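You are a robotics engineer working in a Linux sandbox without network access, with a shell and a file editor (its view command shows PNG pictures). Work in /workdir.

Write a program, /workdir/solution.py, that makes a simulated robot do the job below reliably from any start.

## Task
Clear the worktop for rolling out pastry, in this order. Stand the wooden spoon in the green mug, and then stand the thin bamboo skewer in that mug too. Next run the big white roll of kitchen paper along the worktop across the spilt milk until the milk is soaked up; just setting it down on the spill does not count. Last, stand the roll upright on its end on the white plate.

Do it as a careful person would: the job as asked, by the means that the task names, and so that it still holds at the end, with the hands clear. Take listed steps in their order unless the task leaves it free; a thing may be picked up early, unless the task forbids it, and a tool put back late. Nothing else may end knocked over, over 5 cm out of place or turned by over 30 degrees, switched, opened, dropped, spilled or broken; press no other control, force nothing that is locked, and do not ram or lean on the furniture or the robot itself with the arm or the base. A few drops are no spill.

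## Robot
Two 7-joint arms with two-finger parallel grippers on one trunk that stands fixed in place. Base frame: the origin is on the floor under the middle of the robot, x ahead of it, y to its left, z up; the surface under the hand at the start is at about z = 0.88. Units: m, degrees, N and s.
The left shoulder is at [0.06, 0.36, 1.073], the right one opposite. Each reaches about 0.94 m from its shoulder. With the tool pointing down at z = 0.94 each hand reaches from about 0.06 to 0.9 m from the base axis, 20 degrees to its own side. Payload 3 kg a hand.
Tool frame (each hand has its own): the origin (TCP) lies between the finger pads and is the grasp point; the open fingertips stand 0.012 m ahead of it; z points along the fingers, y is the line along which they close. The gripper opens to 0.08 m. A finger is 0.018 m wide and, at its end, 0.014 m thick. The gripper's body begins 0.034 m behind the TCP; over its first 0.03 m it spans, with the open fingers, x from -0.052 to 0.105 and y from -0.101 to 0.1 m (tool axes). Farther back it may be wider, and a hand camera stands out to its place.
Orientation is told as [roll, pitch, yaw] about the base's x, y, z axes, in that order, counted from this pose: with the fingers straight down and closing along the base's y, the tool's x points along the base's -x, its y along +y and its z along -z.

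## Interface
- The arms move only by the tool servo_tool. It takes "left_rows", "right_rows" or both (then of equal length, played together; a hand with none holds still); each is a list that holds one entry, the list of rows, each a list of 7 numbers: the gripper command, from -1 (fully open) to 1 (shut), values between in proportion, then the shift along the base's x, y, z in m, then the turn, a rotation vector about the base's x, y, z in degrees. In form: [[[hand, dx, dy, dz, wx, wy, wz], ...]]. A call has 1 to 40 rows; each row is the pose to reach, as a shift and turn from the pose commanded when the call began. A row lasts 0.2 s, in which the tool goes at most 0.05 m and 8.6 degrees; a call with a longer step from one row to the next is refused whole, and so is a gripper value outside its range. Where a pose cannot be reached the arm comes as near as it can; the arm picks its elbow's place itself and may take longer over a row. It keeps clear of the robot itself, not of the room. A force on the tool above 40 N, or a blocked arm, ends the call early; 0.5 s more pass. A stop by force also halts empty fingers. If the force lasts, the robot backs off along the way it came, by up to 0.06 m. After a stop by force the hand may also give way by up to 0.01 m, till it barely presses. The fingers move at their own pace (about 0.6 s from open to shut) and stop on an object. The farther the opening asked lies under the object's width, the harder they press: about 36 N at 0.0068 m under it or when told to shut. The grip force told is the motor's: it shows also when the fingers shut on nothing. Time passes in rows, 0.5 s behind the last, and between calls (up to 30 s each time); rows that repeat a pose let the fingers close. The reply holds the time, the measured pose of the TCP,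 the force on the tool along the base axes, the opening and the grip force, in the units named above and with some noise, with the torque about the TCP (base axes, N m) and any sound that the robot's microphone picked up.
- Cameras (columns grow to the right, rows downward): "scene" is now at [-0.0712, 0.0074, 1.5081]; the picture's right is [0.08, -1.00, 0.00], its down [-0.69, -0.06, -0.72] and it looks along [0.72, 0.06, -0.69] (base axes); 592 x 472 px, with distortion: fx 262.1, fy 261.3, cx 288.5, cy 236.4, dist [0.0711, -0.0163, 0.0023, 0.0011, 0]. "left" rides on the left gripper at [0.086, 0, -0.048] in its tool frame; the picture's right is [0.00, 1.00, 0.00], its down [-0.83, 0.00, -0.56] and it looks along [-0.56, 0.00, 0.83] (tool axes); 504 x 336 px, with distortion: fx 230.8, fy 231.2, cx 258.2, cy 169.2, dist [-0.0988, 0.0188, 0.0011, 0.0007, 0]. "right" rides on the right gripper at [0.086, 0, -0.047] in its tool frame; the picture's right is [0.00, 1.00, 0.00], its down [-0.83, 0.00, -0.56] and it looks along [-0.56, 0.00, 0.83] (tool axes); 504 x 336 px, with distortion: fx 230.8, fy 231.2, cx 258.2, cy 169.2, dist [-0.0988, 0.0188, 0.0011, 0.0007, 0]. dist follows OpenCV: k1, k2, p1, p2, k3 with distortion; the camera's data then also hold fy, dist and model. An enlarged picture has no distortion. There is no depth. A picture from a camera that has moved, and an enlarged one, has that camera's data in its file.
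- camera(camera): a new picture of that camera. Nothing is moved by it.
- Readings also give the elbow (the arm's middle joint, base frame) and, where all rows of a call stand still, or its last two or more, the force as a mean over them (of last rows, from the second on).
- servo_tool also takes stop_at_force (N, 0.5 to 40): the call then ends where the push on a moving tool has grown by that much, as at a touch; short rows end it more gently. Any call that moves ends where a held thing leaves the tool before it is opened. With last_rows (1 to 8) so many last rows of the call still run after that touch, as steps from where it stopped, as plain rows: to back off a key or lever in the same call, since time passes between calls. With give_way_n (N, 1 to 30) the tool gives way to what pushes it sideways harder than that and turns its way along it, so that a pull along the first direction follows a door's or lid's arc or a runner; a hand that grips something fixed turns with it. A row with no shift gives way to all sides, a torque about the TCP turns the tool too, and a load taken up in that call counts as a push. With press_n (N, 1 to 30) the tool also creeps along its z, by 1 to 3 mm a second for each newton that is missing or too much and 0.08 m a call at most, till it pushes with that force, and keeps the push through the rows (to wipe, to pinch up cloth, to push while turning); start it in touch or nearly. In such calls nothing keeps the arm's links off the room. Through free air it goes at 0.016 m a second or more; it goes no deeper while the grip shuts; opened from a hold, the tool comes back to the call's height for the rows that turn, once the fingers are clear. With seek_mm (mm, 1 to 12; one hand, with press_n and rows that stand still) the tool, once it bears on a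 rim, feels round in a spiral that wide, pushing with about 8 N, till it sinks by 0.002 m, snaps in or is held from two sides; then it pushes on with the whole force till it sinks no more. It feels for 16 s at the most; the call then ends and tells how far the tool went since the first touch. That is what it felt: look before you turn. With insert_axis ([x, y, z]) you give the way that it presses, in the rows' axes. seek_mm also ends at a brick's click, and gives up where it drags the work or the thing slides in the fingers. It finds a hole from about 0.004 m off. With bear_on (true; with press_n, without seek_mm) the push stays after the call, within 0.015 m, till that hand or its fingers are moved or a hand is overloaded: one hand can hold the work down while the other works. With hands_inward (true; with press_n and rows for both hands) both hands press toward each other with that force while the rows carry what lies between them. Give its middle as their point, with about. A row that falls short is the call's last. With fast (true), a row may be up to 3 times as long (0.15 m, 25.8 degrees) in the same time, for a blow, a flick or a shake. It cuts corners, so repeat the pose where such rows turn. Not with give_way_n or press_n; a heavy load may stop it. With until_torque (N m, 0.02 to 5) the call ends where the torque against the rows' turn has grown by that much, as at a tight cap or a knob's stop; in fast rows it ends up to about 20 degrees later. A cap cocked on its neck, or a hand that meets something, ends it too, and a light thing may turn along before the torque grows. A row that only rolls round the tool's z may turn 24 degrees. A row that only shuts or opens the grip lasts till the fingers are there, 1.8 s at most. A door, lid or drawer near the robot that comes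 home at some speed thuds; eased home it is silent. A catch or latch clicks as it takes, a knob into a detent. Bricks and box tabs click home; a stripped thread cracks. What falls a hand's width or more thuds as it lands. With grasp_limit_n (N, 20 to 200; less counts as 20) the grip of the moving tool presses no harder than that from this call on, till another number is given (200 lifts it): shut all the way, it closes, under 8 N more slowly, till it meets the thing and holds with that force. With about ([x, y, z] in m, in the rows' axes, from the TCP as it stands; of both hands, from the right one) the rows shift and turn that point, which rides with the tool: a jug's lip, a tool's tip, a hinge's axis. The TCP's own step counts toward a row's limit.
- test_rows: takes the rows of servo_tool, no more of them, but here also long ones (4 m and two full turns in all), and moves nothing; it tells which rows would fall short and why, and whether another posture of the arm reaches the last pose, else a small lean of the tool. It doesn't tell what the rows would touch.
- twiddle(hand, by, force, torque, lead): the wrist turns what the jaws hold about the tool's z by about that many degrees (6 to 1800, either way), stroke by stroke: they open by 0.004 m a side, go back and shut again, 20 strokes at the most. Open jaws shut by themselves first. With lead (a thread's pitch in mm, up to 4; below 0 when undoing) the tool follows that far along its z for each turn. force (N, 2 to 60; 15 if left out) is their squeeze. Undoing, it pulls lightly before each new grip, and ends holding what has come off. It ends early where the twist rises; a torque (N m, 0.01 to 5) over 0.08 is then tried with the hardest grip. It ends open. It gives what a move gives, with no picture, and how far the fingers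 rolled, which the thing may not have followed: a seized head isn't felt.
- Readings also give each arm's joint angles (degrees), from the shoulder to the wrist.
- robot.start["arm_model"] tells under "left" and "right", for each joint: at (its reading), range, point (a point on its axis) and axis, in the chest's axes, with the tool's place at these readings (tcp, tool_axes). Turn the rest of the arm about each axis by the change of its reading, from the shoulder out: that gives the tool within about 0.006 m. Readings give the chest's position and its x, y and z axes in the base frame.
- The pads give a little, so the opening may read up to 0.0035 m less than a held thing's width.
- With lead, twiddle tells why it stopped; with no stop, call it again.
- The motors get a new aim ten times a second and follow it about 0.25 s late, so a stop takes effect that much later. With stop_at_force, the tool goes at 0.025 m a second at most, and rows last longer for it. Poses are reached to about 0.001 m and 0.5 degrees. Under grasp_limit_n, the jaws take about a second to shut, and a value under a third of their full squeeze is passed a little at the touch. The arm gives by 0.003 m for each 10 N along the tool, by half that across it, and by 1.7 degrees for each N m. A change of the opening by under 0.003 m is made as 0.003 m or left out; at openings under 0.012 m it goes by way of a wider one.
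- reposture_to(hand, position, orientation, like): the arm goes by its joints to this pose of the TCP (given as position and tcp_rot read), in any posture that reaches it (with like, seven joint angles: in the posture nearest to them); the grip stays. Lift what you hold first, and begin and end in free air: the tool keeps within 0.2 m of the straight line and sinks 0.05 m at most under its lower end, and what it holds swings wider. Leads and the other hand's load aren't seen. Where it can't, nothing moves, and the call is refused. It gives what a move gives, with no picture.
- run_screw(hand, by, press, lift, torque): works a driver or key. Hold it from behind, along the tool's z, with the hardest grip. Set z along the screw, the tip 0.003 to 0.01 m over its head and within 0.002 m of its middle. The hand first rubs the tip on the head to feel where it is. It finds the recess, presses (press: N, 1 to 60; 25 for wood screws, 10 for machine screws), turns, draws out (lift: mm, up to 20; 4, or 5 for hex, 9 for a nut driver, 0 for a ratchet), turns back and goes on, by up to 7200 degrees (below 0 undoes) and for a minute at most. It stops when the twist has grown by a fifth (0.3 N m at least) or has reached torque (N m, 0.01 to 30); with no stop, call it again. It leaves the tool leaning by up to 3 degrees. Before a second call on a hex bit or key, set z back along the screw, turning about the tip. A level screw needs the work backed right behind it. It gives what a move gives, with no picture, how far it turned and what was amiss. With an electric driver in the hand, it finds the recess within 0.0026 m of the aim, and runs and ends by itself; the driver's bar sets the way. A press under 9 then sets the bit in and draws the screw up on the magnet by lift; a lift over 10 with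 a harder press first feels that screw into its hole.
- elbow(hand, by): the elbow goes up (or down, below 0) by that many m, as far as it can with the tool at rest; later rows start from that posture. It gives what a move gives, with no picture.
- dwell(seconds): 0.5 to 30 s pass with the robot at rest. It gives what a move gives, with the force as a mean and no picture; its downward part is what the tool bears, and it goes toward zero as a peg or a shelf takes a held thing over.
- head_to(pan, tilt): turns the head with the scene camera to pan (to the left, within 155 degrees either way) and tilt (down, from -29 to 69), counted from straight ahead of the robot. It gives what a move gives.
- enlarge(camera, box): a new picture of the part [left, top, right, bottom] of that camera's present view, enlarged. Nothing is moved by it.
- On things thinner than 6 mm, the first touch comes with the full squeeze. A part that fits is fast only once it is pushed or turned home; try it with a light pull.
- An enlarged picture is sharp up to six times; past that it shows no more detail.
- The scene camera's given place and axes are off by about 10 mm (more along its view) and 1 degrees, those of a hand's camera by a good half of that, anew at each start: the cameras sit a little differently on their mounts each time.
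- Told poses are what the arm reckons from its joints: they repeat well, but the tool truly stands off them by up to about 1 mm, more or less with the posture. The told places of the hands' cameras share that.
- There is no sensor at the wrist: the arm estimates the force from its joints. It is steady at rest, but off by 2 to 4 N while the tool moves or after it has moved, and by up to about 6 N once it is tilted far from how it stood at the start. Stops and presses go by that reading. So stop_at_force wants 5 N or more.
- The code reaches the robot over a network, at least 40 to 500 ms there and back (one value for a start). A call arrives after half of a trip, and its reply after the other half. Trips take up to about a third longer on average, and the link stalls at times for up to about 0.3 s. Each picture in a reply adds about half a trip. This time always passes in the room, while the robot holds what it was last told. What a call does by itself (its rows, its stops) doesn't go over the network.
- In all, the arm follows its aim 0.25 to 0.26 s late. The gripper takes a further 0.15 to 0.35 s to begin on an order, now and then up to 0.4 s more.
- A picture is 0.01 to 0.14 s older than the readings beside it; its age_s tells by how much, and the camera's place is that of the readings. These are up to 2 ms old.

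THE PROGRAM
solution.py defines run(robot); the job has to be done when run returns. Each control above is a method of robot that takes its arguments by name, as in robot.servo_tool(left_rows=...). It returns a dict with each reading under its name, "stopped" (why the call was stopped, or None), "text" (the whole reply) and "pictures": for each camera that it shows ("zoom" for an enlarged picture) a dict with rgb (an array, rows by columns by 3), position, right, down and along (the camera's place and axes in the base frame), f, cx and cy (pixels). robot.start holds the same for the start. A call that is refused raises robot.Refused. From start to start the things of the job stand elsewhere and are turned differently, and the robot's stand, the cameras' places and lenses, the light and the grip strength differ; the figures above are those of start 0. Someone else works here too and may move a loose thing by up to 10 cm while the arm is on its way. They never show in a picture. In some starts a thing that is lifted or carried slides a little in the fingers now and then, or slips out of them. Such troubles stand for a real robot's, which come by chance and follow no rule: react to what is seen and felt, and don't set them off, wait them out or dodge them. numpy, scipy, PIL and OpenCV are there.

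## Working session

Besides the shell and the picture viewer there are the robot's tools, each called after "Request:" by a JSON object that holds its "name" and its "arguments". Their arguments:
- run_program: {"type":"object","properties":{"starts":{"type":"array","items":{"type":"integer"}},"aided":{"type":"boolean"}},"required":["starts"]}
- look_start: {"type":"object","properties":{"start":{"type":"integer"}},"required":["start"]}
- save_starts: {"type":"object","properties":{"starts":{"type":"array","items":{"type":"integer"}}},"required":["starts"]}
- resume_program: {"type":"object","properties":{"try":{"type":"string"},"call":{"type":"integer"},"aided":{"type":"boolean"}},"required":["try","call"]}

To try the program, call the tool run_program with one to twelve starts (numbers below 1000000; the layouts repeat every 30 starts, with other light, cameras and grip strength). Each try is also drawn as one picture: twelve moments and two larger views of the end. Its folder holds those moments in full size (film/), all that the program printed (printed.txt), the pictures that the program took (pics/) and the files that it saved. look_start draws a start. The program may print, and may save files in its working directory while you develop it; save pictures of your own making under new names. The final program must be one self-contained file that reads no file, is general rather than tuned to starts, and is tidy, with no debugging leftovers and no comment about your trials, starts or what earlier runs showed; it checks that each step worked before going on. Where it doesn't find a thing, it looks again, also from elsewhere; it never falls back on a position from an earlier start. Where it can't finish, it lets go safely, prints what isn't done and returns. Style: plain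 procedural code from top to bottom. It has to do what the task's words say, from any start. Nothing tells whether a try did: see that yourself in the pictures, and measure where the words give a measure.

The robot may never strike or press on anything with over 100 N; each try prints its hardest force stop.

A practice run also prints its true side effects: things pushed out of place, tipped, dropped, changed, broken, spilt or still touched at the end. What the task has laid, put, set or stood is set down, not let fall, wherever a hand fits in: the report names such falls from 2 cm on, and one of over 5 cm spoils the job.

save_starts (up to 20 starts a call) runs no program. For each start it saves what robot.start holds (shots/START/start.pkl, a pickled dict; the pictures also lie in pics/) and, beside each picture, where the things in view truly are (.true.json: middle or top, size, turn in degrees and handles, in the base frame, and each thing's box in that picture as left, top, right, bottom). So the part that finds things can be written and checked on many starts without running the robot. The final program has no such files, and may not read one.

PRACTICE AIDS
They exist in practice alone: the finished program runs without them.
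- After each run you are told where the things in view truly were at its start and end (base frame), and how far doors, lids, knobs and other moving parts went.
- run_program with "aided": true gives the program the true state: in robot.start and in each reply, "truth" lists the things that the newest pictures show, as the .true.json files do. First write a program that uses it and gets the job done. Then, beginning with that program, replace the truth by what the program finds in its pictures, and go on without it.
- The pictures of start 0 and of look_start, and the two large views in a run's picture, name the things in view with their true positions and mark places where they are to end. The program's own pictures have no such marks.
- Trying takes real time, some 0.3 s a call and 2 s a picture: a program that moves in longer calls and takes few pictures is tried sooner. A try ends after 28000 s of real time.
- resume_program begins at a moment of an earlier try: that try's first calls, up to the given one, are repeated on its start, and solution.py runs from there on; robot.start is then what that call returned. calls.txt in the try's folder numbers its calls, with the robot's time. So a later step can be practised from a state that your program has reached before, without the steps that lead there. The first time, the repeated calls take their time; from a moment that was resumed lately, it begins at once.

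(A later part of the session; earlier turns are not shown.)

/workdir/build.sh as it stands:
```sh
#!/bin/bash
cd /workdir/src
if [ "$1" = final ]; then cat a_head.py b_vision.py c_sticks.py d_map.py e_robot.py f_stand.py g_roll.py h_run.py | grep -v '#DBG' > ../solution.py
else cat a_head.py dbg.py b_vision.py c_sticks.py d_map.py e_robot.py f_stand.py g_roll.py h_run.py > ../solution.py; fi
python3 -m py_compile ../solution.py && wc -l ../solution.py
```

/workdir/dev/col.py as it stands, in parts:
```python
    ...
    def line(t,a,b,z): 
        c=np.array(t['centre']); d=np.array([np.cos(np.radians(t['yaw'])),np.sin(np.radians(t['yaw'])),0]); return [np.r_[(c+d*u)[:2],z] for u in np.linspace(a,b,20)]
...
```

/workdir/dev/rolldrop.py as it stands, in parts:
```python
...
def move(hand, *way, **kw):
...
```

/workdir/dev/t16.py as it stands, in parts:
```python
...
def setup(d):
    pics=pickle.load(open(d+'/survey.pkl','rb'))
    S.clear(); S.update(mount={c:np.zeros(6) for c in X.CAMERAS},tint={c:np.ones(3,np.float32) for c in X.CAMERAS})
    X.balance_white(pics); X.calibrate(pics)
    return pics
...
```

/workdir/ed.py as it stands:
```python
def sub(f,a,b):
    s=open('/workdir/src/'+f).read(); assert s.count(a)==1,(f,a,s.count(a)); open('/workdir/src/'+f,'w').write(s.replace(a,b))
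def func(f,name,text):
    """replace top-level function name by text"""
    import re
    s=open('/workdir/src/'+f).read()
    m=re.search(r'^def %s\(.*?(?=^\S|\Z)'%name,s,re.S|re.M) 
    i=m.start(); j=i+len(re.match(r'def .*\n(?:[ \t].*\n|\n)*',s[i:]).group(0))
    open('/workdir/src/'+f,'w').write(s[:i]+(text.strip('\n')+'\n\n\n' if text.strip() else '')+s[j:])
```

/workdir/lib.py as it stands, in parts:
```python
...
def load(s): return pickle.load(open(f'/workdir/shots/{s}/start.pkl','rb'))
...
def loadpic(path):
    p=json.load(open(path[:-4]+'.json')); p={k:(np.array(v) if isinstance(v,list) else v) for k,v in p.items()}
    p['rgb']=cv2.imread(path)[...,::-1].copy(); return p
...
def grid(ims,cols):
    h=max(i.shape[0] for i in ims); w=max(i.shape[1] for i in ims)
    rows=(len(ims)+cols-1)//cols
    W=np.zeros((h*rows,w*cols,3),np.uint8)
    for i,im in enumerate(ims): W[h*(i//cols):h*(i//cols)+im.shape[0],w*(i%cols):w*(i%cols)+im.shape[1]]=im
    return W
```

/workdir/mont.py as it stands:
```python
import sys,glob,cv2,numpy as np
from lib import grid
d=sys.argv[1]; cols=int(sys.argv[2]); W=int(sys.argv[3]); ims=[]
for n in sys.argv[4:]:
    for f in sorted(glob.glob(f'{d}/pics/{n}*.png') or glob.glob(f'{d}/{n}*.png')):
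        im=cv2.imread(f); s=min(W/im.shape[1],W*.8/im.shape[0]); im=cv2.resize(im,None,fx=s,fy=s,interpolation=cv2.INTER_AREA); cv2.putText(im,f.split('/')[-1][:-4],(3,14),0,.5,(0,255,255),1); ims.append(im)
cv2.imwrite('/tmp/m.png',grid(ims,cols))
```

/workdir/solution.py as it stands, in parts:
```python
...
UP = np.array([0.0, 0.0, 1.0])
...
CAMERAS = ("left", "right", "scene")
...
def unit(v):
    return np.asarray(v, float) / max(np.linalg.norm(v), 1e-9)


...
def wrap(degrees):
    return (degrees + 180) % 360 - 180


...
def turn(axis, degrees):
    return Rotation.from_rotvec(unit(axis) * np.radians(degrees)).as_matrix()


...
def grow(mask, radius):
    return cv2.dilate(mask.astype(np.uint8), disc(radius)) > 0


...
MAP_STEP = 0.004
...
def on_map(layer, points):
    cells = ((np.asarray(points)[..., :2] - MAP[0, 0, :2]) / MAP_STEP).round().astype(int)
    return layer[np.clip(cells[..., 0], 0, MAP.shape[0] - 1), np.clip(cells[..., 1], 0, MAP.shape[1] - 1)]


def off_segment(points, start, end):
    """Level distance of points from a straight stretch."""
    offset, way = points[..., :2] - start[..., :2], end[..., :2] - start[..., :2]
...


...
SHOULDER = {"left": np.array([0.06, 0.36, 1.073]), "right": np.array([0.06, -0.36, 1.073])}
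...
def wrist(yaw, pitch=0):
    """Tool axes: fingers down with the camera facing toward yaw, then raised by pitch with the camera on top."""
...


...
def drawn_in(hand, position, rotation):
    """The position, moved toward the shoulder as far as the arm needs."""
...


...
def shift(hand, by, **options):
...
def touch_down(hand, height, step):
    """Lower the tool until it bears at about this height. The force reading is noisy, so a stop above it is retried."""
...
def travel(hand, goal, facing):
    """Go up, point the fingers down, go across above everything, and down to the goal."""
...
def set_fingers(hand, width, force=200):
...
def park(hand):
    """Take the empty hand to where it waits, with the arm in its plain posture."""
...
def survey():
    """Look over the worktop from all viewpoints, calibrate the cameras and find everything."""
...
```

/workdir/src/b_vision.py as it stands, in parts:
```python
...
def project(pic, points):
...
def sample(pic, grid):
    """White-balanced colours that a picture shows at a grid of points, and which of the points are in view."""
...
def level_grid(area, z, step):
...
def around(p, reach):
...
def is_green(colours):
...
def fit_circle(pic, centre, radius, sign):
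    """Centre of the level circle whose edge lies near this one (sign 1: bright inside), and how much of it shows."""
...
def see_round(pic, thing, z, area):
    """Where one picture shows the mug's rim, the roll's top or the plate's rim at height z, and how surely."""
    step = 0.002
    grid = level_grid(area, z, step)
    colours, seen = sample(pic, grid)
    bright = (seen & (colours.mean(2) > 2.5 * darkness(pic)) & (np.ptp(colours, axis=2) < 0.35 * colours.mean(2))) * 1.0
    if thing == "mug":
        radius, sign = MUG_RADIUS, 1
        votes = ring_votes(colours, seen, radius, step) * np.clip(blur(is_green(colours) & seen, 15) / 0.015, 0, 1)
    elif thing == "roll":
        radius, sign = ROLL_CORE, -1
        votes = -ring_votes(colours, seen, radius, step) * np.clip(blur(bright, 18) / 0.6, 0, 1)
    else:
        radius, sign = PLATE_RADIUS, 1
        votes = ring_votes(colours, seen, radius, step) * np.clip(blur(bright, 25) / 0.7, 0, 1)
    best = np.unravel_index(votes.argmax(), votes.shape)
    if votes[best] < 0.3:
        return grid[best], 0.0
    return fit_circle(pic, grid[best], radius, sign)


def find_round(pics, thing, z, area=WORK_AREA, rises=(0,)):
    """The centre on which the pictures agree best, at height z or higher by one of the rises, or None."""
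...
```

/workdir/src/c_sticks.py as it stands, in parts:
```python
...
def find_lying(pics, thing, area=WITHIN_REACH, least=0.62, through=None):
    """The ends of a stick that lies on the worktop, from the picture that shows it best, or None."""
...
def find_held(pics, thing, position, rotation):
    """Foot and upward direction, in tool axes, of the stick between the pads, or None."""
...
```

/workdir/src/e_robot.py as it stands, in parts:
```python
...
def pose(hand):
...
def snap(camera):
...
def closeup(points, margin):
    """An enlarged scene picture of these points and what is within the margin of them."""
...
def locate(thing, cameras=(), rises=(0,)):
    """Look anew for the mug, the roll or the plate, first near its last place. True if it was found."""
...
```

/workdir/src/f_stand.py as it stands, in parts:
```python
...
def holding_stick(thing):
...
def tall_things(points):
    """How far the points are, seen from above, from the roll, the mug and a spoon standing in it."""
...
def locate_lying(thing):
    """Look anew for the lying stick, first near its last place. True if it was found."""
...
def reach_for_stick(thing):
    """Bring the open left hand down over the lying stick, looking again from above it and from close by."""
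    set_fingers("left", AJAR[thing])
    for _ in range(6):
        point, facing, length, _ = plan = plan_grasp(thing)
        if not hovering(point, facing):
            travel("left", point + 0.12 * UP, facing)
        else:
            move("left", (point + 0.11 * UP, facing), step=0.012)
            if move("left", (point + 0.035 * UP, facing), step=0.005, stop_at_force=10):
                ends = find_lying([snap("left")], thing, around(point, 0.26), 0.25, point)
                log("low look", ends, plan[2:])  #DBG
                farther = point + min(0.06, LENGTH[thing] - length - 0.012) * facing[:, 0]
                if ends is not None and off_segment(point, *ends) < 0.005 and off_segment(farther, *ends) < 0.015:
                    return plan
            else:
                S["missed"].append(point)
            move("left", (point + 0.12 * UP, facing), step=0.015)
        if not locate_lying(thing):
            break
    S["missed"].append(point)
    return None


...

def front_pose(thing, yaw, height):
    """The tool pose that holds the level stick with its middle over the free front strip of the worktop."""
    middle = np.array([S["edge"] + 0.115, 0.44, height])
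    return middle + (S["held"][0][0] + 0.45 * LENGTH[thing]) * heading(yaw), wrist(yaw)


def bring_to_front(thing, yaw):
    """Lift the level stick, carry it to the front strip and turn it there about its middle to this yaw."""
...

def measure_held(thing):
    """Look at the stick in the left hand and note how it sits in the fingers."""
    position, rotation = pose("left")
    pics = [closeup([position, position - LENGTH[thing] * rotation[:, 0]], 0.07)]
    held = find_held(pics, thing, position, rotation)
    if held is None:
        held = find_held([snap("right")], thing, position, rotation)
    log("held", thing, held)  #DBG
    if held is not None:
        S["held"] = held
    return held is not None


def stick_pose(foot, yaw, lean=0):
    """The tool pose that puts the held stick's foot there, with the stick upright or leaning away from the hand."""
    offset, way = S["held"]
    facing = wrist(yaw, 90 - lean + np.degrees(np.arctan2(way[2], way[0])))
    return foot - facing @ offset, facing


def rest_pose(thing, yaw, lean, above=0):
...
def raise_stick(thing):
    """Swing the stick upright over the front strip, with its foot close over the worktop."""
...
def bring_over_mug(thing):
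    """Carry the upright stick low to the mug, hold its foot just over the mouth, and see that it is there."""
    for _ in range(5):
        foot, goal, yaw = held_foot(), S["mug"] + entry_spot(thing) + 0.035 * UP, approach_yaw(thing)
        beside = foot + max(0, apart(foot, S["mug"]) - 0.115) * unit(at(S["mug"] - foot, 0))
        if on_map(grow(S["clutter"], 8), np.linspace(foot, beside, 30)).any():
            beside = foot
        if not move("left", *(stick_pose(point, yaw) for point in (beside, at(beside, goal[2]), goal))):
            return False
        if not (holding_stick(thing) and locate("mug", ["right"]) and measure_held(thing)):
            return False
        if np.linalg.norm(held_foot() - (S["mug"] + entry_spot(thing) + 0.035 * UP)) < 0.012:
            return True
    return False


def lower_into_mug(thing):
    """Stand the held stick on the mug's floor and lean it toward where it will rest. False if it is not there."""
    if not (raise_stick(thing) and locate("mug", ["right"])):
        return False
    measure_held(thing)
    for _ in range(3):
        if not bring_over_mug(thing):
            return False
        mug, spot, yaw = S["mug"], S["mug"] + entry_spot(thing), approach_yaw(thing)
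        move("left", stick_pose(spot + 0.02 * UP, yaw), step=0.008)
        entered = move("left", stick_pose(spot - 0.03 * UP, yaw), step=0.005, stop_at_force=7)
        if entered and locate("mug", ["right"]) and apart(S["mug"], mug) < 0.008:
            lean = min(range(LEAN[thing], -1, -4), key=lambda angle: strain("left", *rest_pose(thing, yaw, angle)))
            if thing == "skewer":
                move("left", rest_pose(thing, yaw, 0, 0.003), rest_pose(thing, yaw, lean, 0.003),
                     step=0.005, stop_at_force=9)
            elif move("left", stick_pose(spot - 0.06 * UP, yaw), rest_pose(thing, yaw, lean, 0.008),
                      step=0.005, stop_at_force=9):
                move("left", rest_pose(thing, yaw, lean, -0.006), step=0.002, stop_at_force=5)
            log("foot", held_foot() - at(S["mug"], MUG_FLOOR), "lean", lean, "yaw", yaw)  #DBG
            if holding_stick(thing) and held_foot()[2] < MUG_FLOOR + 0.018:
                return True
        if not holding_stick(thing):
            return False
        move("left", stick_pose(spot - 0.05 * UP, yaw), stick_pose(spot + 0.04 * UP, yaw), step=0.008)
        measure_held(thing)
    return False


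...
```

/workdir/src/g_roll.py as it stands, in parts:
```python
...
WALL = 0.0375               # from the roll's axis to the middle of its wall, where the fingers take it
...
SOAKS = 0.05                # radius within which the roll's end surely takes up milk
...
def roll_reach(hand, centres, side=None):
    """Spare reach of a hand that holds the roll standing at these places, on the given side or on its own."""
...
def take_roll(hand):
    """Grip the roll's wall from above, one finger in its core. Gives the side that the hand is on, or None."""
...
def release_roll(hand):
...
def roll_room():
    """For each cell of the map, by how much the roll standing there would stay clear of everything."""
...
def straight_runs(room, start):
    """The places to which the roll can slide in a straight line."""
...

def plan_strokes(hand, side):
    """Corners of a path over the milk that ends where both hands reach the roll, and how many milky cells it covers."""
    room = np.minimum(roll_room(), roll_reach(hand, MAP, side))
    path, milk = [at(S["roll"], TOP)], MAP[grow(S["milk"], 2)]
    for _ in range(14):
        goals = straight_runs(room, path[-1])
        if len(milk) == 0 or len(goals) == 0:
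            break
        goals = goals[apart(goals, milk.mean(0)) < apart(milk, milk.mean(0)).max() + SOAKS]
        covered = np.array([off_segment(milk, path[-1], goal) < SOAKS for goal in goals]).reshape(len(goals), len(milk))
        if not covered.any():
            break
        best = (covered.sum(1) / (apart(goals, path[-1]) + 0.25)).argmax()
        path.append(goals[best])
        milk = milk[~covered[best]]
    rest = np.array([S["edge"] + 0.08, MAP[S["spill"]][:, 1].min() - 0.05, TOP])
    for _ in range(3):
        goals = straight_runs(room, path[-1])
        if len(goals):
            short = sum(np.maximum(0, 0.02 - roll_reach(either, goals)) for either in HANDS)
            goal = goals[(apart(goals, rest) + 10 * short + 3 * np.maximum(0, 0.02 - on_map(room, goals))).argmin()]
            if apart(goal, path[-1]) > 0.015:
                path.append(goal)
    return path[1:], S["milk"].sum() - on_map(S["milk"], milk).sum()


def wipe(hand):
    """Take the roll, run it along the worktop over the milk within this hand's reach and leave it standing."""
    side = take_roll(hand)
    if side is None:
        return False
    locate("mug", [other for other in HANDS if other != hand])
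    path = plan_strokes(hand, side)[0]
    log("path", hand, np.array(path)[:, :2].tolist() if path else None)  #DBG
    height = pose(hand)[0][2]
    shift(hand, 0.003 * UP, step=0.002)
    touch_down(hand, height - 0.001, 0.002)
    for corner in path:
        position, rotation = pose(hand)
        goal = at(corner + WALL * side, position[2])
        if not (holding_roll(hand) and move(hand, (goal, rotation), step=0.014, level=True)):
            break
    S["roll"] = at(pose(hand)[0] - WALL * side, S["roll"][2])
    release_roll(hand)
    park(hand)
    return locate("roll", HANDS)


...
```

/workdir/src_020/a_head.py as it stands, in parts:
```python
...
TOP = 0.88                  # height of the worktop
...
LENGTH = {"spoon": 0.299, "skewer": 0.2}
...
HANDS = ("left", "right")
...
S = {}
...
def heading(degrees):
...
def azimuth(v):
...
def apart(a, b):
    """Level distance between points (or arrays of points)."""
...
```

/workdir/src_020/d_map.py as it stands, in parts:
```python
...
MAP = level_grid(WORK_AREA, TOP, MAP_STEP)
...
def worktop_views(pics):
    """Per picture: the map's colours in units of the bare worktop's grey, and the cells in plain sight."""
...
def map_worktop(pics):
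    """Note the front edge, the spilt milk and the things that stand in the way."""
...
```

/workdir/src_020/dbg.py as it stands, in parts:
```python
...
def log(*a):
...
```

```bash
cd /workdir; cat > dev/t17.py <<'EOF'
# dataset of mug looks
import sys,glob,pickle,numpy as np,os,json
sys.path.insert(0,'/workdir/dev'); from t16 import *
from multiprocessing import Pool
def one(d):
    pics=setup(d); mug=X.find_round(pics,'mug',X.MUG_RIM)
    fs=sorted(glob.glob(d+'/pics/*.png')); out=[]
    for i,f in enumerate(fs):
        if not f.endswith('zoom.png'): continue
        j=json.load(open(f[:-4]+'.json')); p={k:(np.array(v) if isinstance(v,list) else v) for k,v in j.items()}; p['camera']='scene'
        import cv2
        h,w=cv2.imread(f).shape[:2]; uv=X.project(p,mug)
        if abs(uv[0]/w-.5)<.03 and abs(uv[1]/h-.5)<.03:
            g=[f]
            for k in fs[i+1:i+3]:
                if k.endswith('zoom.png'): break
                g.append(k)
            out.append(g)
    return dict(d=d,mount=S['mount'],tint=S['tint'],dark=pics[0]['dark'],mug=mug,looks=out[:14])
if __name__=='__main__':
    ds=sorted(sum([glob.glob(f'/workdir/runs/{r}_start*') for r in ('016','019','020','021')],[]))
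    with Pool(2) as P: R=P.map(one,ds)
    pickle.dump(R,open('/workdir/dev/muglooks.pkl','wb')); print(len(R),sum(len(r['looks']) for r in R))
EOF
time OMP_NUM_THREADS=1 python3 dev/t17.py
cat > dev/t18.py <<'EOF'
import sys,glob,pickle,numpy as np,os,json
sys.path.insert(0,'/workdir/dev'); from t16 import *
from multiprocessing import Pool
def ld(r,f):
    p=loadpic(f); cam=f.split('_')[-1][:-4]; p['camera']='scene' if cam=='zoom' else cam
    if cam=='zoom': p['dark']=r['dark']
    return p
def one(r):
    S.clear(); S.update(mount=r['mount'],tint=r['tint']); out=[]
    for g in r['looks']:
        ps=[ld(r,f) for f in g]; res=[X.see_round(p,'mug',X.MUG_RIM,X.around(r['mug'],.22)) for p in ps]
        at=[X.fit_circle(p,r['mug'],X.MUG_RADIUS,1)[1] for p in ps]
        f=X.find_round(ps,'mug',X.MUG_RIM,X.around(r['mug'],.22))
        out.append((r['d'][14:],os.path.basename(g[0])[:3],[(p['camera'][0],round(float(s),2),round(1000*float(X.apart(c,r['mug'])),1),round(float(a),2)) for p,(c,s),a in zip(ps,res,at)],None if f is None else round(1000*float(X.apart(f,r['mug'])),1)))
    return out
if __name__=='__main__':
    R=pickle.load(open('/workdir/dev/muglooks.pkl','rb'))
    with Pool(2) as P: O=sum(P.map(one,R),[])
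    best=np.array([max([s for _,s,e,_ in o[2] if e<8]+[0]) for o in O]); print(len(O),np.percentile(best,[0,1,2,5,10,25,50]))
    print('wrong best shares',sorted([round(s,2) for o in O for _,s,e,_ in o[2] if e>=8])[::-1][:12])
    for i in np.argsort(best)[:16]: print(O[i])
    print('errors',sorted([o[3] for o in O if o[3] is not None])[::-1][:12])
EOF
time OMP_NUM_THREADS=1 python3 dev/t18.py
```

```text
48 540
540 [0.     0.     0.3734 0.76   0.83   0.88   0.92  ]
wrong best shares [0.96, 0.94, 0.94, 0.94, 0.94, 0.94, 0.93, 0.89, 0.89, 0.86, 0.31, 0.31]
('019_start102', '380', [('s', 0.94, 14.5, 0.18), ('r', 0.15, 9.4, 0.14)], 14.5)
('019_start102', '371', [('s', 0.94, 14.3, 0.18), ('r', 0.18, 9.0, 0.18)], 14.3)
('019_start102', '375', [('s', 0.96, 14.5, 0.17), ('r', 0.17, 9.2, 0.15)], 14.5)
('016_start97', '143', [('s', 0.15, 213.7, 0.0), ('r', 0.22, 161.8, 0.08)], None)
('019_start102', '451', [('s', 0.94, 14.4, 0.18), ('l', 0.89, 14.0, 0.92), ('r', 0.18, 10.6, 0.17)], 14.2)
('019_start102', '455', [('s', 0.94, 14.5, 0.15), ('l', 0.89, 14.0, 0.92), ('r', 0.17, 11.2, 0.15)], 14.2)
('019_start102', '385', [('s', 0.93, 14.4, 0.14), ('l', 0.86, 15.3, 0.12), ('r', 0.17, 8.8, 0.17)], 15.1)
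('019_start102', '404', [('s', 0.94, 14.4, 0.22), ('r', 0.17, 10.0, 0.15)], 14.4)
('021_start127', '177', [('s', 0.14, 212.0, 0.0), ('r', 0.1, 10.9, 0.08)], None)
('021_start125', '194', [('s', 0.24, 72.7, 0.65), ('r', 0.35, 3.2, 0.36)], None)
('021_start125', '208', [('s', 0.28, 72.5, 0.61), ('r', 0.35, 2.9, 0.36)], None)
('021_start125', '087', [('s', 0.24, 72.8, 0.64), ('r', 0.38, 2.3, 0.4)], None)
('021_start125', '223', [('s', 0.28, 73.1, 0.61), ('r', 0.38, 2.9, 0.33)], None)
('021_start125', '071', [('s', 0.25, 72.7, 0.64), ('r', 0.39, 1.9, 0.39)], None)
('021_start125', '103', [('s', 0.24, 72.3, 0.64), ('r', 0.39, 1.6, 0.39)], None)
('020_start124', '151', [('s', 0.4, 3.8, 0.4), ('r', 0.4, 3.2, 0.43)], None)
errors [15.1, 14.5, 14.5, 14.4, 14.3, 14.2, 14.2, 4.5, 3.6, 3.5, 2.7, 2.5]
real	1m45.867s
user	3m16.287s
sys	0m10.017s

real	0m25.394s
user	0m48.792s
sys	0m0.490s
```

```bash
cd /workdir; python3 - <<'EOF'
from ed import *
sub('b_vision.py','''    best = np.unravel_index(votes.argmax(), votes.shape)
    if votes[best] < 0.3:
        return grid[best], 0.0
    return fit_circle(pic, grid[best], radius, sign)
''','''    fits = [(grid[0, 0], 0.0)]
    for _ in range(5):
        peak = np.unravel_index(votes.argmax(), votes.shape)
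        if votes[peak] > 0.2:
            fits.append(fit_circle(pic, grid[peak], radius, sign))
        votes[apart(grid, grid[peak]) < 0.012] = 0
    return max(fits, key=lambda fit: fit[1])
''')
EOF
./build.sh; sed -i 's/\[:16\]/[:22]/' dev/t18.py; OMP_NUM_THREADS=1 python3 dev/t18.py | grep -v 019_start102; python3 mont.py runs/020_start124 2 560 151 152
```

```text
1285 ../solution.py
540 [0.    0.    0.61  0.779 0.83  0.88  0.92 ]
wrong best shares [0.96, 0.94, 0.94, 0.94, 0.94, 0.94, 0.93, 0.89, 0.89, 0.86, 0.24, 0.22]
('021_start127', '177', [('s', 0.19, 150.6, 0.0), ('r', 0.19, 162.0, 0.08)], None)
('016_start97', '143', [('s', 0.17, 139.6, 0.0), ('r', 0.22, 161.8, 0.08)], None)
('020_start124', '151', [('s', 0.4, 3.8, 0.4), ('r', 0.4, 3.2, 0.43)], None)
('021_start125', '223', [('s', 0.61, 0.1, 0.61), ('r', 0.38, 2.9, 0.33)], 0.1)
('021_start125', '208', [('s', 0.61, 0.1, 0.61), ('r', 0.35, 2.9, 0.36)], 0.1)
('021_start125', '087', [('s', 0.64, 0.2, 0.64), ('r', 0.38, 2.3, 0.4)], 0.2)
('021_start125', '103', [('s', 0.64, 0.2, 0.64), ('r', 0.39, 1.6, 0.39)], 0.2)
('021_start125', '194', [('s', 0.65, 0.1, 0.65), ('r', 0.35, 3.2, 0.36)], 0.1)
('016_start95', '059', [('s', 0.65, 0.4, 0.65), ('r', 0.43, 1.4, 0.47)], 0.4)
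('021_start125', '071', [('s', 0.67, 0.2, 0.64), ('r', 0.39, 1.9, 0.39)], 0.2)
('016_start93', '059', [('s', 0.71, 0.7, 0.71), ('r', 0.47, 1.3, 0.47)], 0.7)
('019_start108', '138', [('s', 0.71, 1.6, 0.71), ('r', 0.57, 1.2, 0.56)], 1.3)
('016_start95', '130', [('s', 0.44, 1.9, 0.44), ('r', 0.71, 1.7, 0.67)], 1.7)
('020_start123', '061', [('s', 0.72, 1.1, 0.72), ('r', 0.54, 0.7, 0.56)], 0.7)
('020_start119', '071', [('s', 0.72, 0.3, 0.72), ('r', 0.65, 0.5, 0.64)], 0.3)
errors [15.1, 14.5, 14.5, 14.4, 14.3, 14.2, 14.2, 4.5, 3.6, 3.5, 2.7, 2.5]
```

View /tmp/m.png

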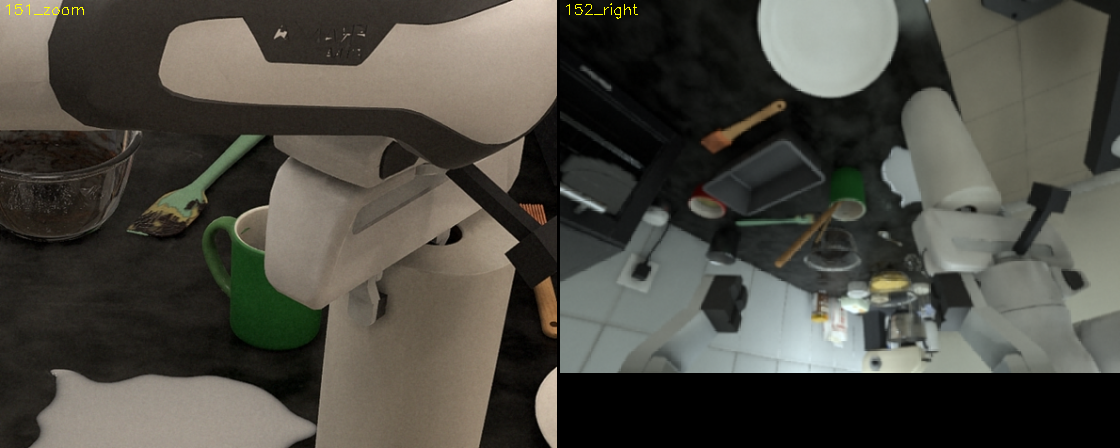

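```bash
cd /workdir; for k in "held .* None" "lying .* None" "low look None" "stands spoon None" "REFUSED" "out of reach" "attempt .* True False"; do echo "$k: $(grep -c "$k" runs/0{15,16,19,20,21}_start*/log.txt | grep -v ':0' | sed -e 's/runs.//' -e 's/.log.txt//' | tr '\n' ' ')"; done; ./lg 021 128 55 90 | cut -c1-150;  ./lg 021 136 55 90 | cut -c1-150; ./lg 021 131 55 180 | grep -v "^[0-9.]* l " | cut -c1-150
```

```text
held .* None: 015_start89:1 
lying .* None: 
low look None: 015_start83:1 016_start97:1 021_start128:1 021_start136:1 
stands spoon None: 
REFUSED: 
out of reach: 
attempt .* True False: 015_start80:6 015_start87:1 015_start89:1 016_start100:1 016_start93:1 019_start102:1 019_start104:1 021_start125:8 021_start128:1 
63.6 lying spoon [[0.6932 0.373 0.887 ] [0.708 0.6706 0.887 ]]
69.2 low look None (np.float64(0.22399999999999992),0)
71.5 lying spoon [[0.6807 0.4604 0.887 ] [0.6879 0.7583 0.887 ]]
76.1 lying spoon [[0.6806 0.4606 0.887 ] [0.6885 0.7585 0.887 ]]
81.6 low look [[0.6801 0.4557 0.887 ] [0.6889 0.7536 0.887 ]] (np.float64(0.22399999999999992),0)
86.0 l [0.6826,0.5351,0.8931] [0.0,0.0,88.5] F [1.0,0.0,0.1] op 0.026 0.1 q [-17,29,1,105,-1,46,73] stopped in row 8 (left hand): FORCE 
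64.3 lying spoon [[0.7696 0.1843 0.887 ] [0.7931 0.4814 0.887 ]]
69.9 low look None (np.float64(0.22399999999999992),0)
72.3 lying spoon [[0.7959 0.2646 0.887 ] [0.8251 0.5611 0.887 ]]
77.0 lying spoon [[0.7951 0.2633 0.887 ] [0.8285 0.5594 0.887 ]]
82.8 low look [[0.7939 0.2573 0.887 ] [0.8284 0.5533 0.887 ]] (np.float64(0.22399999999999992),0)
87.1 l [0.8032,0.3363,0.8954] [-6.0,-0.4,83.5] F [-0.4,1.8,1.0] op 0.0257 0.0 q [0,43,3,83,-2,48,86] stopped in row 7 (left hand): FORCE 
88.7 l [0.8031,0.3363,0.8954] [-6.0,-0.4,83.5] F [-0.3,1.6,0.7] op 0.0257 0.0 q [0,43,3,83,-2,48,86] stopped in row 5 (left hand): FORCE 
60.5 lying spoon [[0.6886 0.5145 0.887 ] [0.635 0.2213 0.887 ]]
66.3 low look [[0.6901 0.5168 0.887 ] [0.6348 0.224 0.887 ]] (np.float64(0.22399999999999992),0)
75.5 attempt spoon False False
82.7 lying spoon [[0.6831 0.5253 0.887 ] [0.6393 0.2305 0.887 ]]
88.5 lying spoon [[0.6837 0.5248 0.887 ] [0.6394 0.2301 0.887 ]]
94.2 low look [[0.6848 0.5275 0.887 ] [0.6387 0.2331 0.887 ]] (np.float64(0.22399999999999992),0)
104.3 attempt spoon False False
111.2 lying spoon [[0.641 0.6141 0.887 ] [0.6036 0.3185 0.887 ]]
116.8 lying spoon [[0.6442 0.6094 0.887 ] [0.5994 0.3148 0.887 ]]
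122.4 low look [[0.6445 0.6142 0.887 ] [0.6016 0.3193 0.887 ]] (np.float64(0.22399999999999992),0)
143.2 locate mug [0.7969 0.0288 0.975 ] 0.7
143.2 held spoon (([-0.2197,-0. , 0.0065]),([ 1. ,-0. , 0.0032]))
148.4 locate mug [0.7968 0.0288 0.975 ] 0.1
148.4 held spoon (([-0.224 , 0. , 0.0017]),([0.9998,0. ,0.0183]))
153.5 locate mug [0.7967 0.0289 0.975 ] 0.2
162.3 foot [-0.0085 0.0181 -0. ] lean 24 yaw 115.79502998597614
162.3 attempt spoon True True
166.4 locate mug [0.7967 0.0286 0.975 ] 0.3
166.4 standing spoon [0.7473 0.9873 1. ]
166.4 stands spoon [[-0.008 0.028 0.884 ] [ 0.0502 -0.1217 1.1362]]
176.6 DONE stand the spoon
```

```bash
cd /workdir; python3 - <<'EOF'
from ed import *
func('f_stand.py','measure_held','''
def measure_held(thing):
    """Look at the stick in the left hand, with a second camera if need be, and note how it sits in the fingers."""
    position, rotation = pose("left")
    pics = [closeup([position, position - LENGTH[thing] * rotation[:, 0]], 0.07)]
    held = find_held(pics, thing, position, rotation)
    if held is None:
        held = find_held([snap("right")], thing, position, rotation)
    log("held", thing, held)  #DBG
    if held is not None:
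        S["held"] = held


def mug_in_sight():
    """Look anew for the mug. Where the hand or a stick hides its rim, its green wall has to show where it stood."""
    if locate("mug", ["right"]):
        return True
    inside = level_grid(around(S["mug"], 0.025), TOP + 0.02, 0.005)
    return any(is_green(sample(pic, inside)[0]).mean() > 0.4 for pic in (closeup(S["mug"], 0.18), snap("right")))
''')
sub('f_stand.py','''        if not (holding_stick(thing) and locate("mug", ["right"]) and measure_held(thing)):
            return False
''','''        if not (holding_stick(thing) and mug_in_sight()):
            return False
        measure_held(thing)
''')
sub('f_stand.py','''    if not (raise_stick(thing) and locate("mug", ["right"])):''','''    if not (raise_stick(thing) and mug_in_sight()):''')
sub('f_stand.py','''if entered and locate("mug", ["right"]) and apart''','''if entered and mug_in_sight() and apart''')
sub('f_stand.py','''        if not locate_lying(thing):
            return False
    return False
''','''        if not (locate("mug", HANDS) and locate_lying(thing)):
            return False
    return False
''')
EOF
./build.sh; cat > dev/t19.py <<'EOF'
import sys,pickle,numpy as np
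sys.path.insert(0,'/workdir/dev'); from t18 import *
R=pickle.load(open('/workdir/dev/muglooks.pkl','rb')); A=[];B=[];low=[]
for r in R:
    S.clear(); S.update(mount=r['mount'],tint=r['tint'])
    for g in r['looks']:
        ps=[ld(r,f) for f in g if 'left' not in f]
        f=lambda m:[float(X.is_green(X.sample(p,X.level_grid(X.around(m,.025),X.TOP+.02,.005))[0]).mean()) for p in ps]
        a=f(r['mug']); A.append(max(a)); B.append([max(f(r['mug']+.1*X.heading(h))) for h in range(0,360,45)])
        if max(a)<.6: low.append((r['d'][14:],g[0][-12:-9],np.round(a,2)))
print(np.percentile(A,[0,1,5,50])); print((np.array(B)>.4).mean(0)); print(low[:10])
EOF
python3 dev/t19.py
```

```text
1293 ../solution.py
[0.6909 0.6909 0.9086 1.    ]
[0.0593 0.0444 0.2704 0.     0.     0.     0.     0.    ]
[]
```

```bash
cd /workdir; cat > dev/t20.py <<'EOF'
import sys,glob,pickle,numpy as np
sys.path.insert(0,'/workdir/dev'); from t16 import *
from multiprocessing import Pool
def one(d):
    pics=setup(d); S['standing']={}
    for t,z in (("mug",X.MUG_RIM),("roll",X.TOP+X.ROLL_HEIGHT),("plate",X.PLATE_RIM)): S[t]=X.find_round(pics,t,z)
    for t in X.LENGTH: S[t]=X.find_lying(pics,t)
    X.map_worktop(pics)
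    return int(d.split('start')[-1])%30,dict(S)
if __name__=='__main__':
    ds={}
    for d in sorted(sum([glob.glob(f'/workdir/runs/{r}_start*') for r in ('019','020','021')],[])): ds[int(d.split('start')[-1])%30]=d
    with Pool(2) as P: R=dict(P.map(one,list(ds.values())))
    pickle.dump(R,open('/workdir/dev/layouts.pkl','wb'))
    for k in sorted(R):
        s=R[k]; m=X.MAP[s['milk']]; dy=m[:,1].mean()
        f=lambda p:'%.2f %5.2f'%(p[0],p[1])
        print('%2d edge %.2f'%(k,s['edge']),'| mug',f(s['mug']),'| roll',f(s['roll']),'| plate',f(s['plate']),'| milk',f(m.mean(0)),'%3d'%(len(m)*.16),'| sp',f(s['spoon'].mean(0)),'%4d'%X.azimuth(s['spoon'][1]-s['spoon'][0]),'| sk',f(s['skewer'].mean(0)),'%3d'%(X.azimuth(s['skewer'][1]-s['skewer'][0])%180))
EOF
OMP_NUM_THREADS=1 python3 dev/t20.py
```

```text
 0 edge 0.55 | mug 0.85  0.08 | roll 0.63 -0.08 | plate 0.69 -0.30 | milk 0.68  0.08 271 | sp 0.74  0.46   97 | sk 0.60  0.51  93
 1 edge 0.50 | mug 0.80  0.13 | roll 0.58 -0.07 | plate 0.64 -0.30 | milk 0.63  0.08 272 | sp 0.60  0.55 -145 | sk 0.57  0.33  80
 2 edge 0.50 | mug 0.75  0.16 | roll 0.57 -0.03 | plate 0.64 -0.22 | milk 0.63  0.13 271 | sp 0.69  0.41  -97 | sk 0.54  0.35 116
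 3 edge 0.55 | mug 0.83  0.09 | roll 0.60 -0.10 | plate 0.69 -0.30 | milk 0.68  0.08 271 | sp 0.69  0.35  -96 | sk 0.60  0.32  79
 4 edge 0.55 | mug 0.83 -0.06 | roll 0.62 -0.14 | plate 0.69 -0.35 | milk 0.68  0.03 269 | sp 0.59  0.41   96 | sk 0.69  0.25 106
 5 edge 0.55 | mug 0.87  0.03 | roll 0.66 -0.07 | plate 0.66 -0.29 | milk 0.68  0.08 265 | sp 0.69  0.37   92 | sk 0.60  0.51  98
 6 edge 0.55 | mug 0.81  0.09 | roll 0.64 -0.06 | plate 0.69 -0.30 | milk 0.68  0.08 261 | sp 0.63  0.57   95 | sk 0.56  0.28  94
 7 edge 0.55 | mug 0.96  0.38 | roll 0.68 -0.10 | plate 0.69 -0.30 | milk 0.68  0.08 274 | sp 0.69  0.41  -87 | sk 0.59  0.25  82
 8 edge 0.55 | mug 0.84  0.10 | roll 0.71 -0.09 | plate 0.69 -0.30 | milk 0.68  0.08 266 | sp 0.70  0.52   86 | sk 0.62  0.26  34
 9 edge 0.55 | mug 0.84  0.17 | roll 0.74 -0.08 | plate 0.69 -0.30 | milk 0.68  0.08 267 | sp 0.73  0.38  -85 | sk 0.67  0.50  89
10 edge 0.55 | mug 0.84  0.12 | roll 0.71 -0.12 | plate 0.69 -0.35 | milk 0.68  0.03 264 | sp 0.67  0.36  -63 | sk 0.66  0.15  23
11 edge 0.50 | mug 0.80  0.03 | roll 0.69 -0.13 | plate 0.59 -0.32 | milk 0.63  0.03 269 | sp 0.66  0.37 -100 | sk 0.66  0.19 178
12 edge 0.50 | mug 0.78  0.19 | roll 0.61 -0.05 | plate 0.58 -0.24 | milk 0.63  0.13 275 | sp 0.65  0.48   86 | sk 0.54  0.37  87
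13 edge 0.55 | mug 0.84  0.11 | roll 0.61 -0.09 | plate 0.69 -0.30 | milk 0.68  0.08 276 | sp 0.71  0.44  -88 | sk 0.63  0.34 101
14 edge 0.55 | mug 0.83  0.07 | roll 0.69 -0.06 | plate 0.69 -0.30 | milk 0.68  0.08 247 | sp 0.75  0.42  -89 | sk 0.66  0.45  83
15 edge 0.50 | mug 0.79  0.18 | roll 0.63 -0.05 | plate 0.64 -0.25 | milk 0.63  0.13 271 | sp 0.68  0.53   86 | sk 0.60  0.55  67
16 edge 0.60 | mug 0.87  0.09 | roll 0.69 -0.13 | plate 0.75 -0.34 | milk 0.73  0.03 271 | sp 0.78  0.33   85 | sk 0.64  0.32  92
17 edge 0.55 | mug 0.85  0.09 | roll 0.71 -0.13 | plate 0.69 -0.35 | milk 0.68  0.03 262 | sp 0.72  0.57   84 | sk 0.67  0.21   1
18 edge 0.55 | mug 0.89  0.01 | roll 0.60 -0.11 | plate 0.69 -0.35 | milk 0.68  0.03 273 | sp 0.69  0.31   91 | sk 0.60  0.41  66
19 edge 0.55 | mug 0.80  0.10 | roll 0.68 -0.12 | plate 0.69 -0.30 | milk 0.68  0.08 271 | sp 0.75  0.42  -89 | sk 0.65  0.47 119
20 edge 0.55 | mug 0.84  0.17 | roll 0.73 -0.08 | plate 0.63 -0.28 | milk 0.68  0.08 260 | sp 0.70  0.30  -81 | sk 0.59  0.37  72
21 edge 0.50 | mug 0.77  0.19 | roll 0.67 -0.02 | plate 0.64 -0.23 | milk 0.63  0.13 257 | sp 0.65  0.40   85 | sk 0.57  0.38  88
22 edge 0.50 | mug 0.80 -0.03 | roll 0.61 -0.12 | plate 0.60 -0.32 | milk 0.63  0.03 261 | sp 0.69  0.46  -88 | sk 0.62  0.23  99
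23 edge 0.50 | mug 0.76  0.13 | roll 0.66 -0.06 | plate 0.64 -0.30 | milk 0.63  0.08 249 | sp 0.60  0.62 -131 | sk 0.62  0.26  97
24 edge 0.55 | mug 0.80  0.06 | roll 0.65 -0.17 | plate 0.69 -0.35 | milk 0.68  0.03 266 | sp 0.61  0.32  -69 | sk 0.70  0.30  97
25 edge 0.55 | mug 0.80  0.08 | roll 0.70 -0.13 | plate 0.70 -0.34 | milk 0.68  0.03 266 | sp 0.72  0.32  102 | sk 0.63  0.34 103
26 edge 0.50 | mug 0.80  0.10 | roll 0.62 -0.12 | plate 0.64 -0.30 | milk 0.63  0.08 275 | sp 0.67  0.33  -93 | sk 0.56  0.33 118
27 edge 0.55 | mug 0.82  0.13 | roll 0.70 -0.08 | plate 0.66 -0.27 | milk 0.68  0.08 260 | sp 0.73  0.45   84 | sk 0.66  0.43 104
28 edge 0.55 | mug 0.80  0.11 | roll 0.65 -0.22 | plate 0.89 -0.39 | milk 0.68  0.08 268 | sp 0.74  0.48  -94 | sk 0.64  0.38  57
29 edge 0.50 | mug 0.78  0.10 | roll 0.58 -0.07 | plate 0.64 -0.28 | milk 0.63  0.08 269 | sp 0.56  0.42   75 | sk 0.58  0.20  16
```

```bash
cd /workdir; cat > dev/t21.py <<'EOF'
import sys,glob,pickle,numpy as np,cv2
sys.path.insert(0,'/workdir/dev'); from t16 import *
from lib import grid
R=pickle.load(open('/workdir/dev/layouts.pkl','rb'))
d='/workdir/runs/020_start120'; pics=setup(d); S.update(R[0])
col,pl=X.worktop_views(pics); col=np.where(pl[...,None],col,np.nan)
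import warnings; warnings.simplefilter('ignore')
im=np.nan_to_num(np.nanmedian(col,0)); im=np.clip(im*38,0,255).astype(np.uint8)[...,::-1].copy()
im[S['clutter']]=(0.5*im[S['clutter']]+[0,0,110]).astype(np.uint8)
k=3; im=cv2.resize(im[::-1,::-1],None,fx=k,fy=k,interpolation=cv2.INTER_LINEAR)
px=lambda p:(int((0.85-p[1])/.004*k),int((1.10-p[0])/.004*k))
ref=X.MAP[S['milk']].mean(0)
for n,s in R.items():
    off=np.round((X.MAP[s['milk']].mean(0)-ref)/.05)*.05
    for t,c in (('mug',(0,255,0)),('roll',(255,255,255)),('plate',(255,200,0))): cv2.circle(im,px(s[t]-off),4,c,-1)
    for t,c in (('spoon',(0,140,255)),('skewer',(0,255,255))): cv2.line(im,px(s[t][0]-off),px(s[t][1]-off),c,1)
for y in np.arange(-.5,.9,.1): cv2.putText(im,'%.1f'%y,px((.41,y+.015)),0,.45,(255,255,255))
for x in np.arange(.5,1.1,.1): cv2.putText(im,'%.1f'%x,px((x,.85)),0,.45,(255,255,255))
cv2.imwrite('/tmp/m.png',im)
EOF
python3 dev/t21.py
```

```text
(no output)
```

View /tmp/m.png

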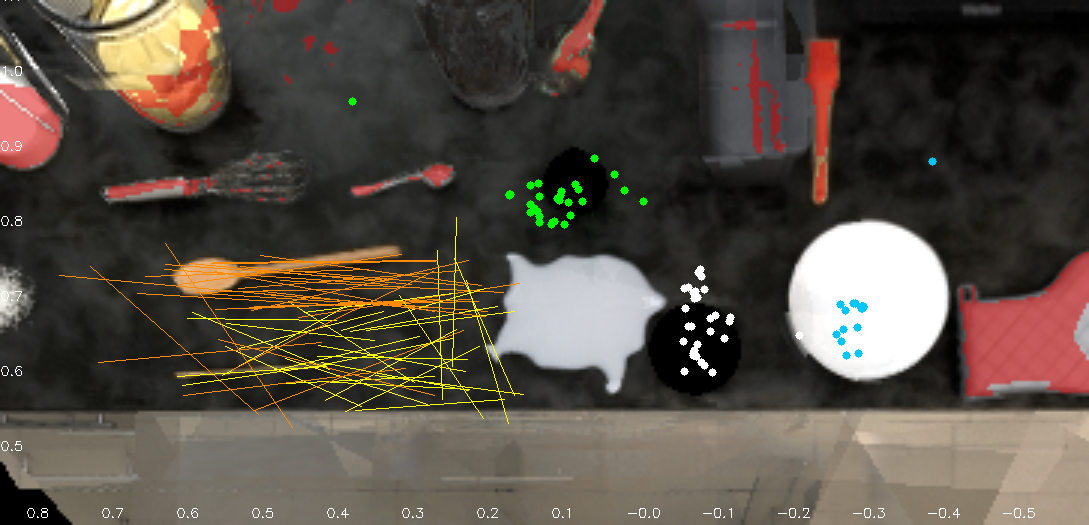

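```bash
cd /workdir; cat dev/rolldrop.py; python3 - <<'EOF'
from ed import *
func('f_stand.py','front_pose','''
def front_pose(thing, yaw, height):
    """The tool pose that holds the level stick with its middle over a free part of the worktop's front strip."""
    places = np.array([[S["edge"] + 0.115, y, height] for y in np.arange(0.44, 0.63, 0.03)])
    middle = places[np.minimum(tall_things(places), 0.22).argmax()]
    return middle + (S["held"][0][0] + 0.45 * LENGTH[thing]) * heading(yaw), wrist(yaw)
''')
func('g_roll.py','plan_strokes','''
def resting_place(room, places):
    """Of these places, the best to leave the roll at: beside the spill, clear of things, in reach of both hands."""
    beside = np.array([S["edge"] + 0.08, MAP[S["spill"]][:, 1].min() - 0.05])
    short = sum(np.maximum(0, 0.02 - roll_reach(hand, places)) for hand in HANDS)
    return places[(apart(places, beside) + 10 * short + 3 * np.maximum(0, 0.02 - on_map(room, places))).argmin()]


def plan_strokes(hand, side):
    """Corners of a path from the roll over the milk to a resting place, and how many milky cells it covers."""
    room = np.minimum(roll_room(), roll_reach(hand, MAP, side))
    path, milk = [at(S["roll"], TOP)], MAP[grow(S["milk"], 2)]
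    for _ in range(14):
        goals = straight_runs(room, path[-1])
        if len(milk) == 0 or len(goals) == 0:
            break
        goals = goals[apart(goals, milk.mean(0)) < apart(milk, milk.mean(0)).max() + SOAKS]
        covered = np.array([off_segment(milk, path[-1], goal) < SOAKS for goal in goals]).reshape(len(goals), len(milk))
        if not covered.any():
            break
        best = (covered.sum(1) / (apart(goals, path[-1]) + 0.25)).argmax()
        path.append(goals[best])
        milk = milk[~covered[best]]
    for _ in range(3):
        goal = resting_place(room, np.vstack([path[-1], straight_runs(room, path[-1])]))
        if apart(goal, path[-1]) > 0.015:
            path.append(goal)
    return path, S["milk"].sum() - on_map(S["milk"], milk).sum()
''')
sub('g_roll.py','''    path = plan_strokes(hand, side)[0]
    log("path", hand, np.array(path)[:, :2].tolist() if path else None)  #DBG
    height = pose(hand)[0][2]
    shift(hand, 0.003 * UP, step=0.002)
    touch_down(hand, height - 0.001, 0.002)
    for corner in path:
''','''    path, covered = plan_strokes(hand, side)
    log("path", hand, np.array(path)[:, :2].round(3).tolist())  #DBG
    room, (position, rotation) = roll_room(), pose(hand)
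    rest = resting_place(room, MAP[room > 0])
    if covered == 0 and apart(path[-1], rest) > 0.1:        # it is hemmed in: lift it out over what is around it
        log("hop", rest)  #DBG
        path, there = [], at(rest + WALL * side, position[2])
        move(hand, (drawn_in(hand, position + 0.05 * UP, rotation), rotation), step=0.008)
        move(hand, (there + 0.05 * UP, rotation), (there + 0.02 * UP, rotation), step=0.015)
    else:
        shift(hand, 0.003 * UP, step=0.002)
    touch_down(hand, position[2] - 0.001, 0.002)
    for corner in path[1:]:
''')
EOF
cat > dev/rearrange.py <<'EOF'


_job = run
def run(robot):
    S.clear()
    S.update(robot=robot, now=robot.start, standing={}, grip={hand: -1.0 for hand in HANDS},
             mount={camera: np.zeros(6) for camera in CAMERAS},
             tint={camera: np.ones(3, np.float32) for camera in CAMERAS},
             picture={camera: dict(robot.start["pictures"][camera], camera=camera) for camera in CAMERAS})
    survey()
    ref = np.round((MAP[S["milk"]].mean(0) - [0.68, 0.08, TOP]) / 0.05) * 0.05
    # mug to the free place nearest a wish
    wishes = [(0.64, 0.28), (0.76, 0.30), (0.70, 0.40), (0.95, 0.30), (0.62, 0.36), (0.78, 0.24)]
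    k = int(abs(S["roll"][0]) * 1000) % 6
    room = cv2.distanceTransform((~(S["clutter"] | S["milk"])).astype(np.uint8), cv2.DIST_L2, 5) * MAP_STEP
    room = np.minimum(room, np.minimum(off_segment(MAP, *S["spoon"]) - 0.02, off_segment(MAP, *S["skewer"])))
    room = np.minimum(room, MAP[..., 0] - S["edge"])
    ok = (room > 0.06) & (on_map(room, MAP + 0.06 * S["handle"]) > 0.025) & (MAP[..., 1] > 0.2 + ref[1]) & (MAP[..., 1] < 0.45 + ref[1]) & (MAP[..., 0] < 0.8 + ref[0])
    if ok.any():
        goal = MAP[ok][apart(MAP[ok], np.array(wishes[k]) + ref[:2]).argmin()]
        side = unit(at(SHOULDER["left"] - S["mug"], 0))
        if side @ S["handle"] > 0.8:
            side = turn(UP, 50) @ side
        facing = wrist(wrap(2 * azimuth(side) + 180) / 2)
        set_fingers("left", 0.03)
        grip = S["mug"] + 0.037 * side
        travel("left", grip + 0.04 * UP, facing)
        move("left", (grip - 0.02 * UP, facing), step=0.005, stop_at_force=8)
        set_fingers("left", 0)
        there = at(goal + 0.037 * side, grip[2] - 0.02)
        move("left", (grip + 0.03 * UP, facing), (there + 0.05 * UP, facing), (there + 0.015 * UP, facing), step=0.01)
        touch_down("left", there[2], 0.002)
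        set_fingers("left", 0.03)
        shift("left", 0.06 * UP, step=0.01)
        park("left")
        print("mug to", goal)
    goal = np.array([0.865, -0.37 + 0.02 * (k % 3), TOP]) + ref
    if apart(goal, S["plate"]) > 0.165 and k % 2 == 0 or not ok.any() and apart(goal, S["plate"]) > 0.165:
        side = take_roll("right")
        position, rotation = pose("right")
        there = drawn_in("right", at(goal + WALL * side, position[2]), rotation)
        move("right", (position + 0.04 * UP, rotation), (drawn_in("right", there + 0.04 * UP, rotation), rotation), (there + 0.015 * UP, rotation), step=0.01)
        touch_down("right", position[2], 0.002)
        release_roll("right")
        park("right")
        print("roll to", there - WALL * side)
    pictures = {c: snap(c) for c in CAMERAS}
    class Later:
        start = dict(S["now"], pictures=pictures)
        def __getattr__(self, name): return getattr(robot, name)
    log("REARRANGED")
    _job(Later())
EOF
./build.sh; cat dev/rearrange.py >> solution.py; python3 -m py_compile solution.py
```

```text
_move = move
def move(hand, *way, **kw):
    if S.get("drop") and holding_roll(hand) and kw.get("step") == 0.02:
        p, r = pose(hand); goal = way[-1][0]; d = S.pop("drop")
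        _move(hand, (goal + d * unit(p - goal), r), **kw)
        log("FORCED DROP at", d)
        set_fingers(hand, 0.052)
        S["grip"][hand] = 0.99
        return False
    return _move(hand, *way, **kw)

def run(robot):
    S.clear()
    S.update(robot=robot, now=robot.start, standing={}, grip={hand: -1.0 for hand in HANDS},
             mount={camera: np.zeros(6) for camera in CAMERAS},
             tint={camera: np.ones(3, np.float32) for camera in CAMERAS},
             picture={camera: dict(robot.start["pictures"][camera], camera=camera) for camera in CAMERAS})
    survey()
    key = int(round(S["roll"][0] * 100))
    S["drop"] = {63: 0.18, 58: 0.125, 60: 0.093, 62: 0.085, 66: 0.07, 64: 0.055}.get(key, 0.1)
    print(S["drop"], stand_roll_on_plate())
1304 ../solution.py
```

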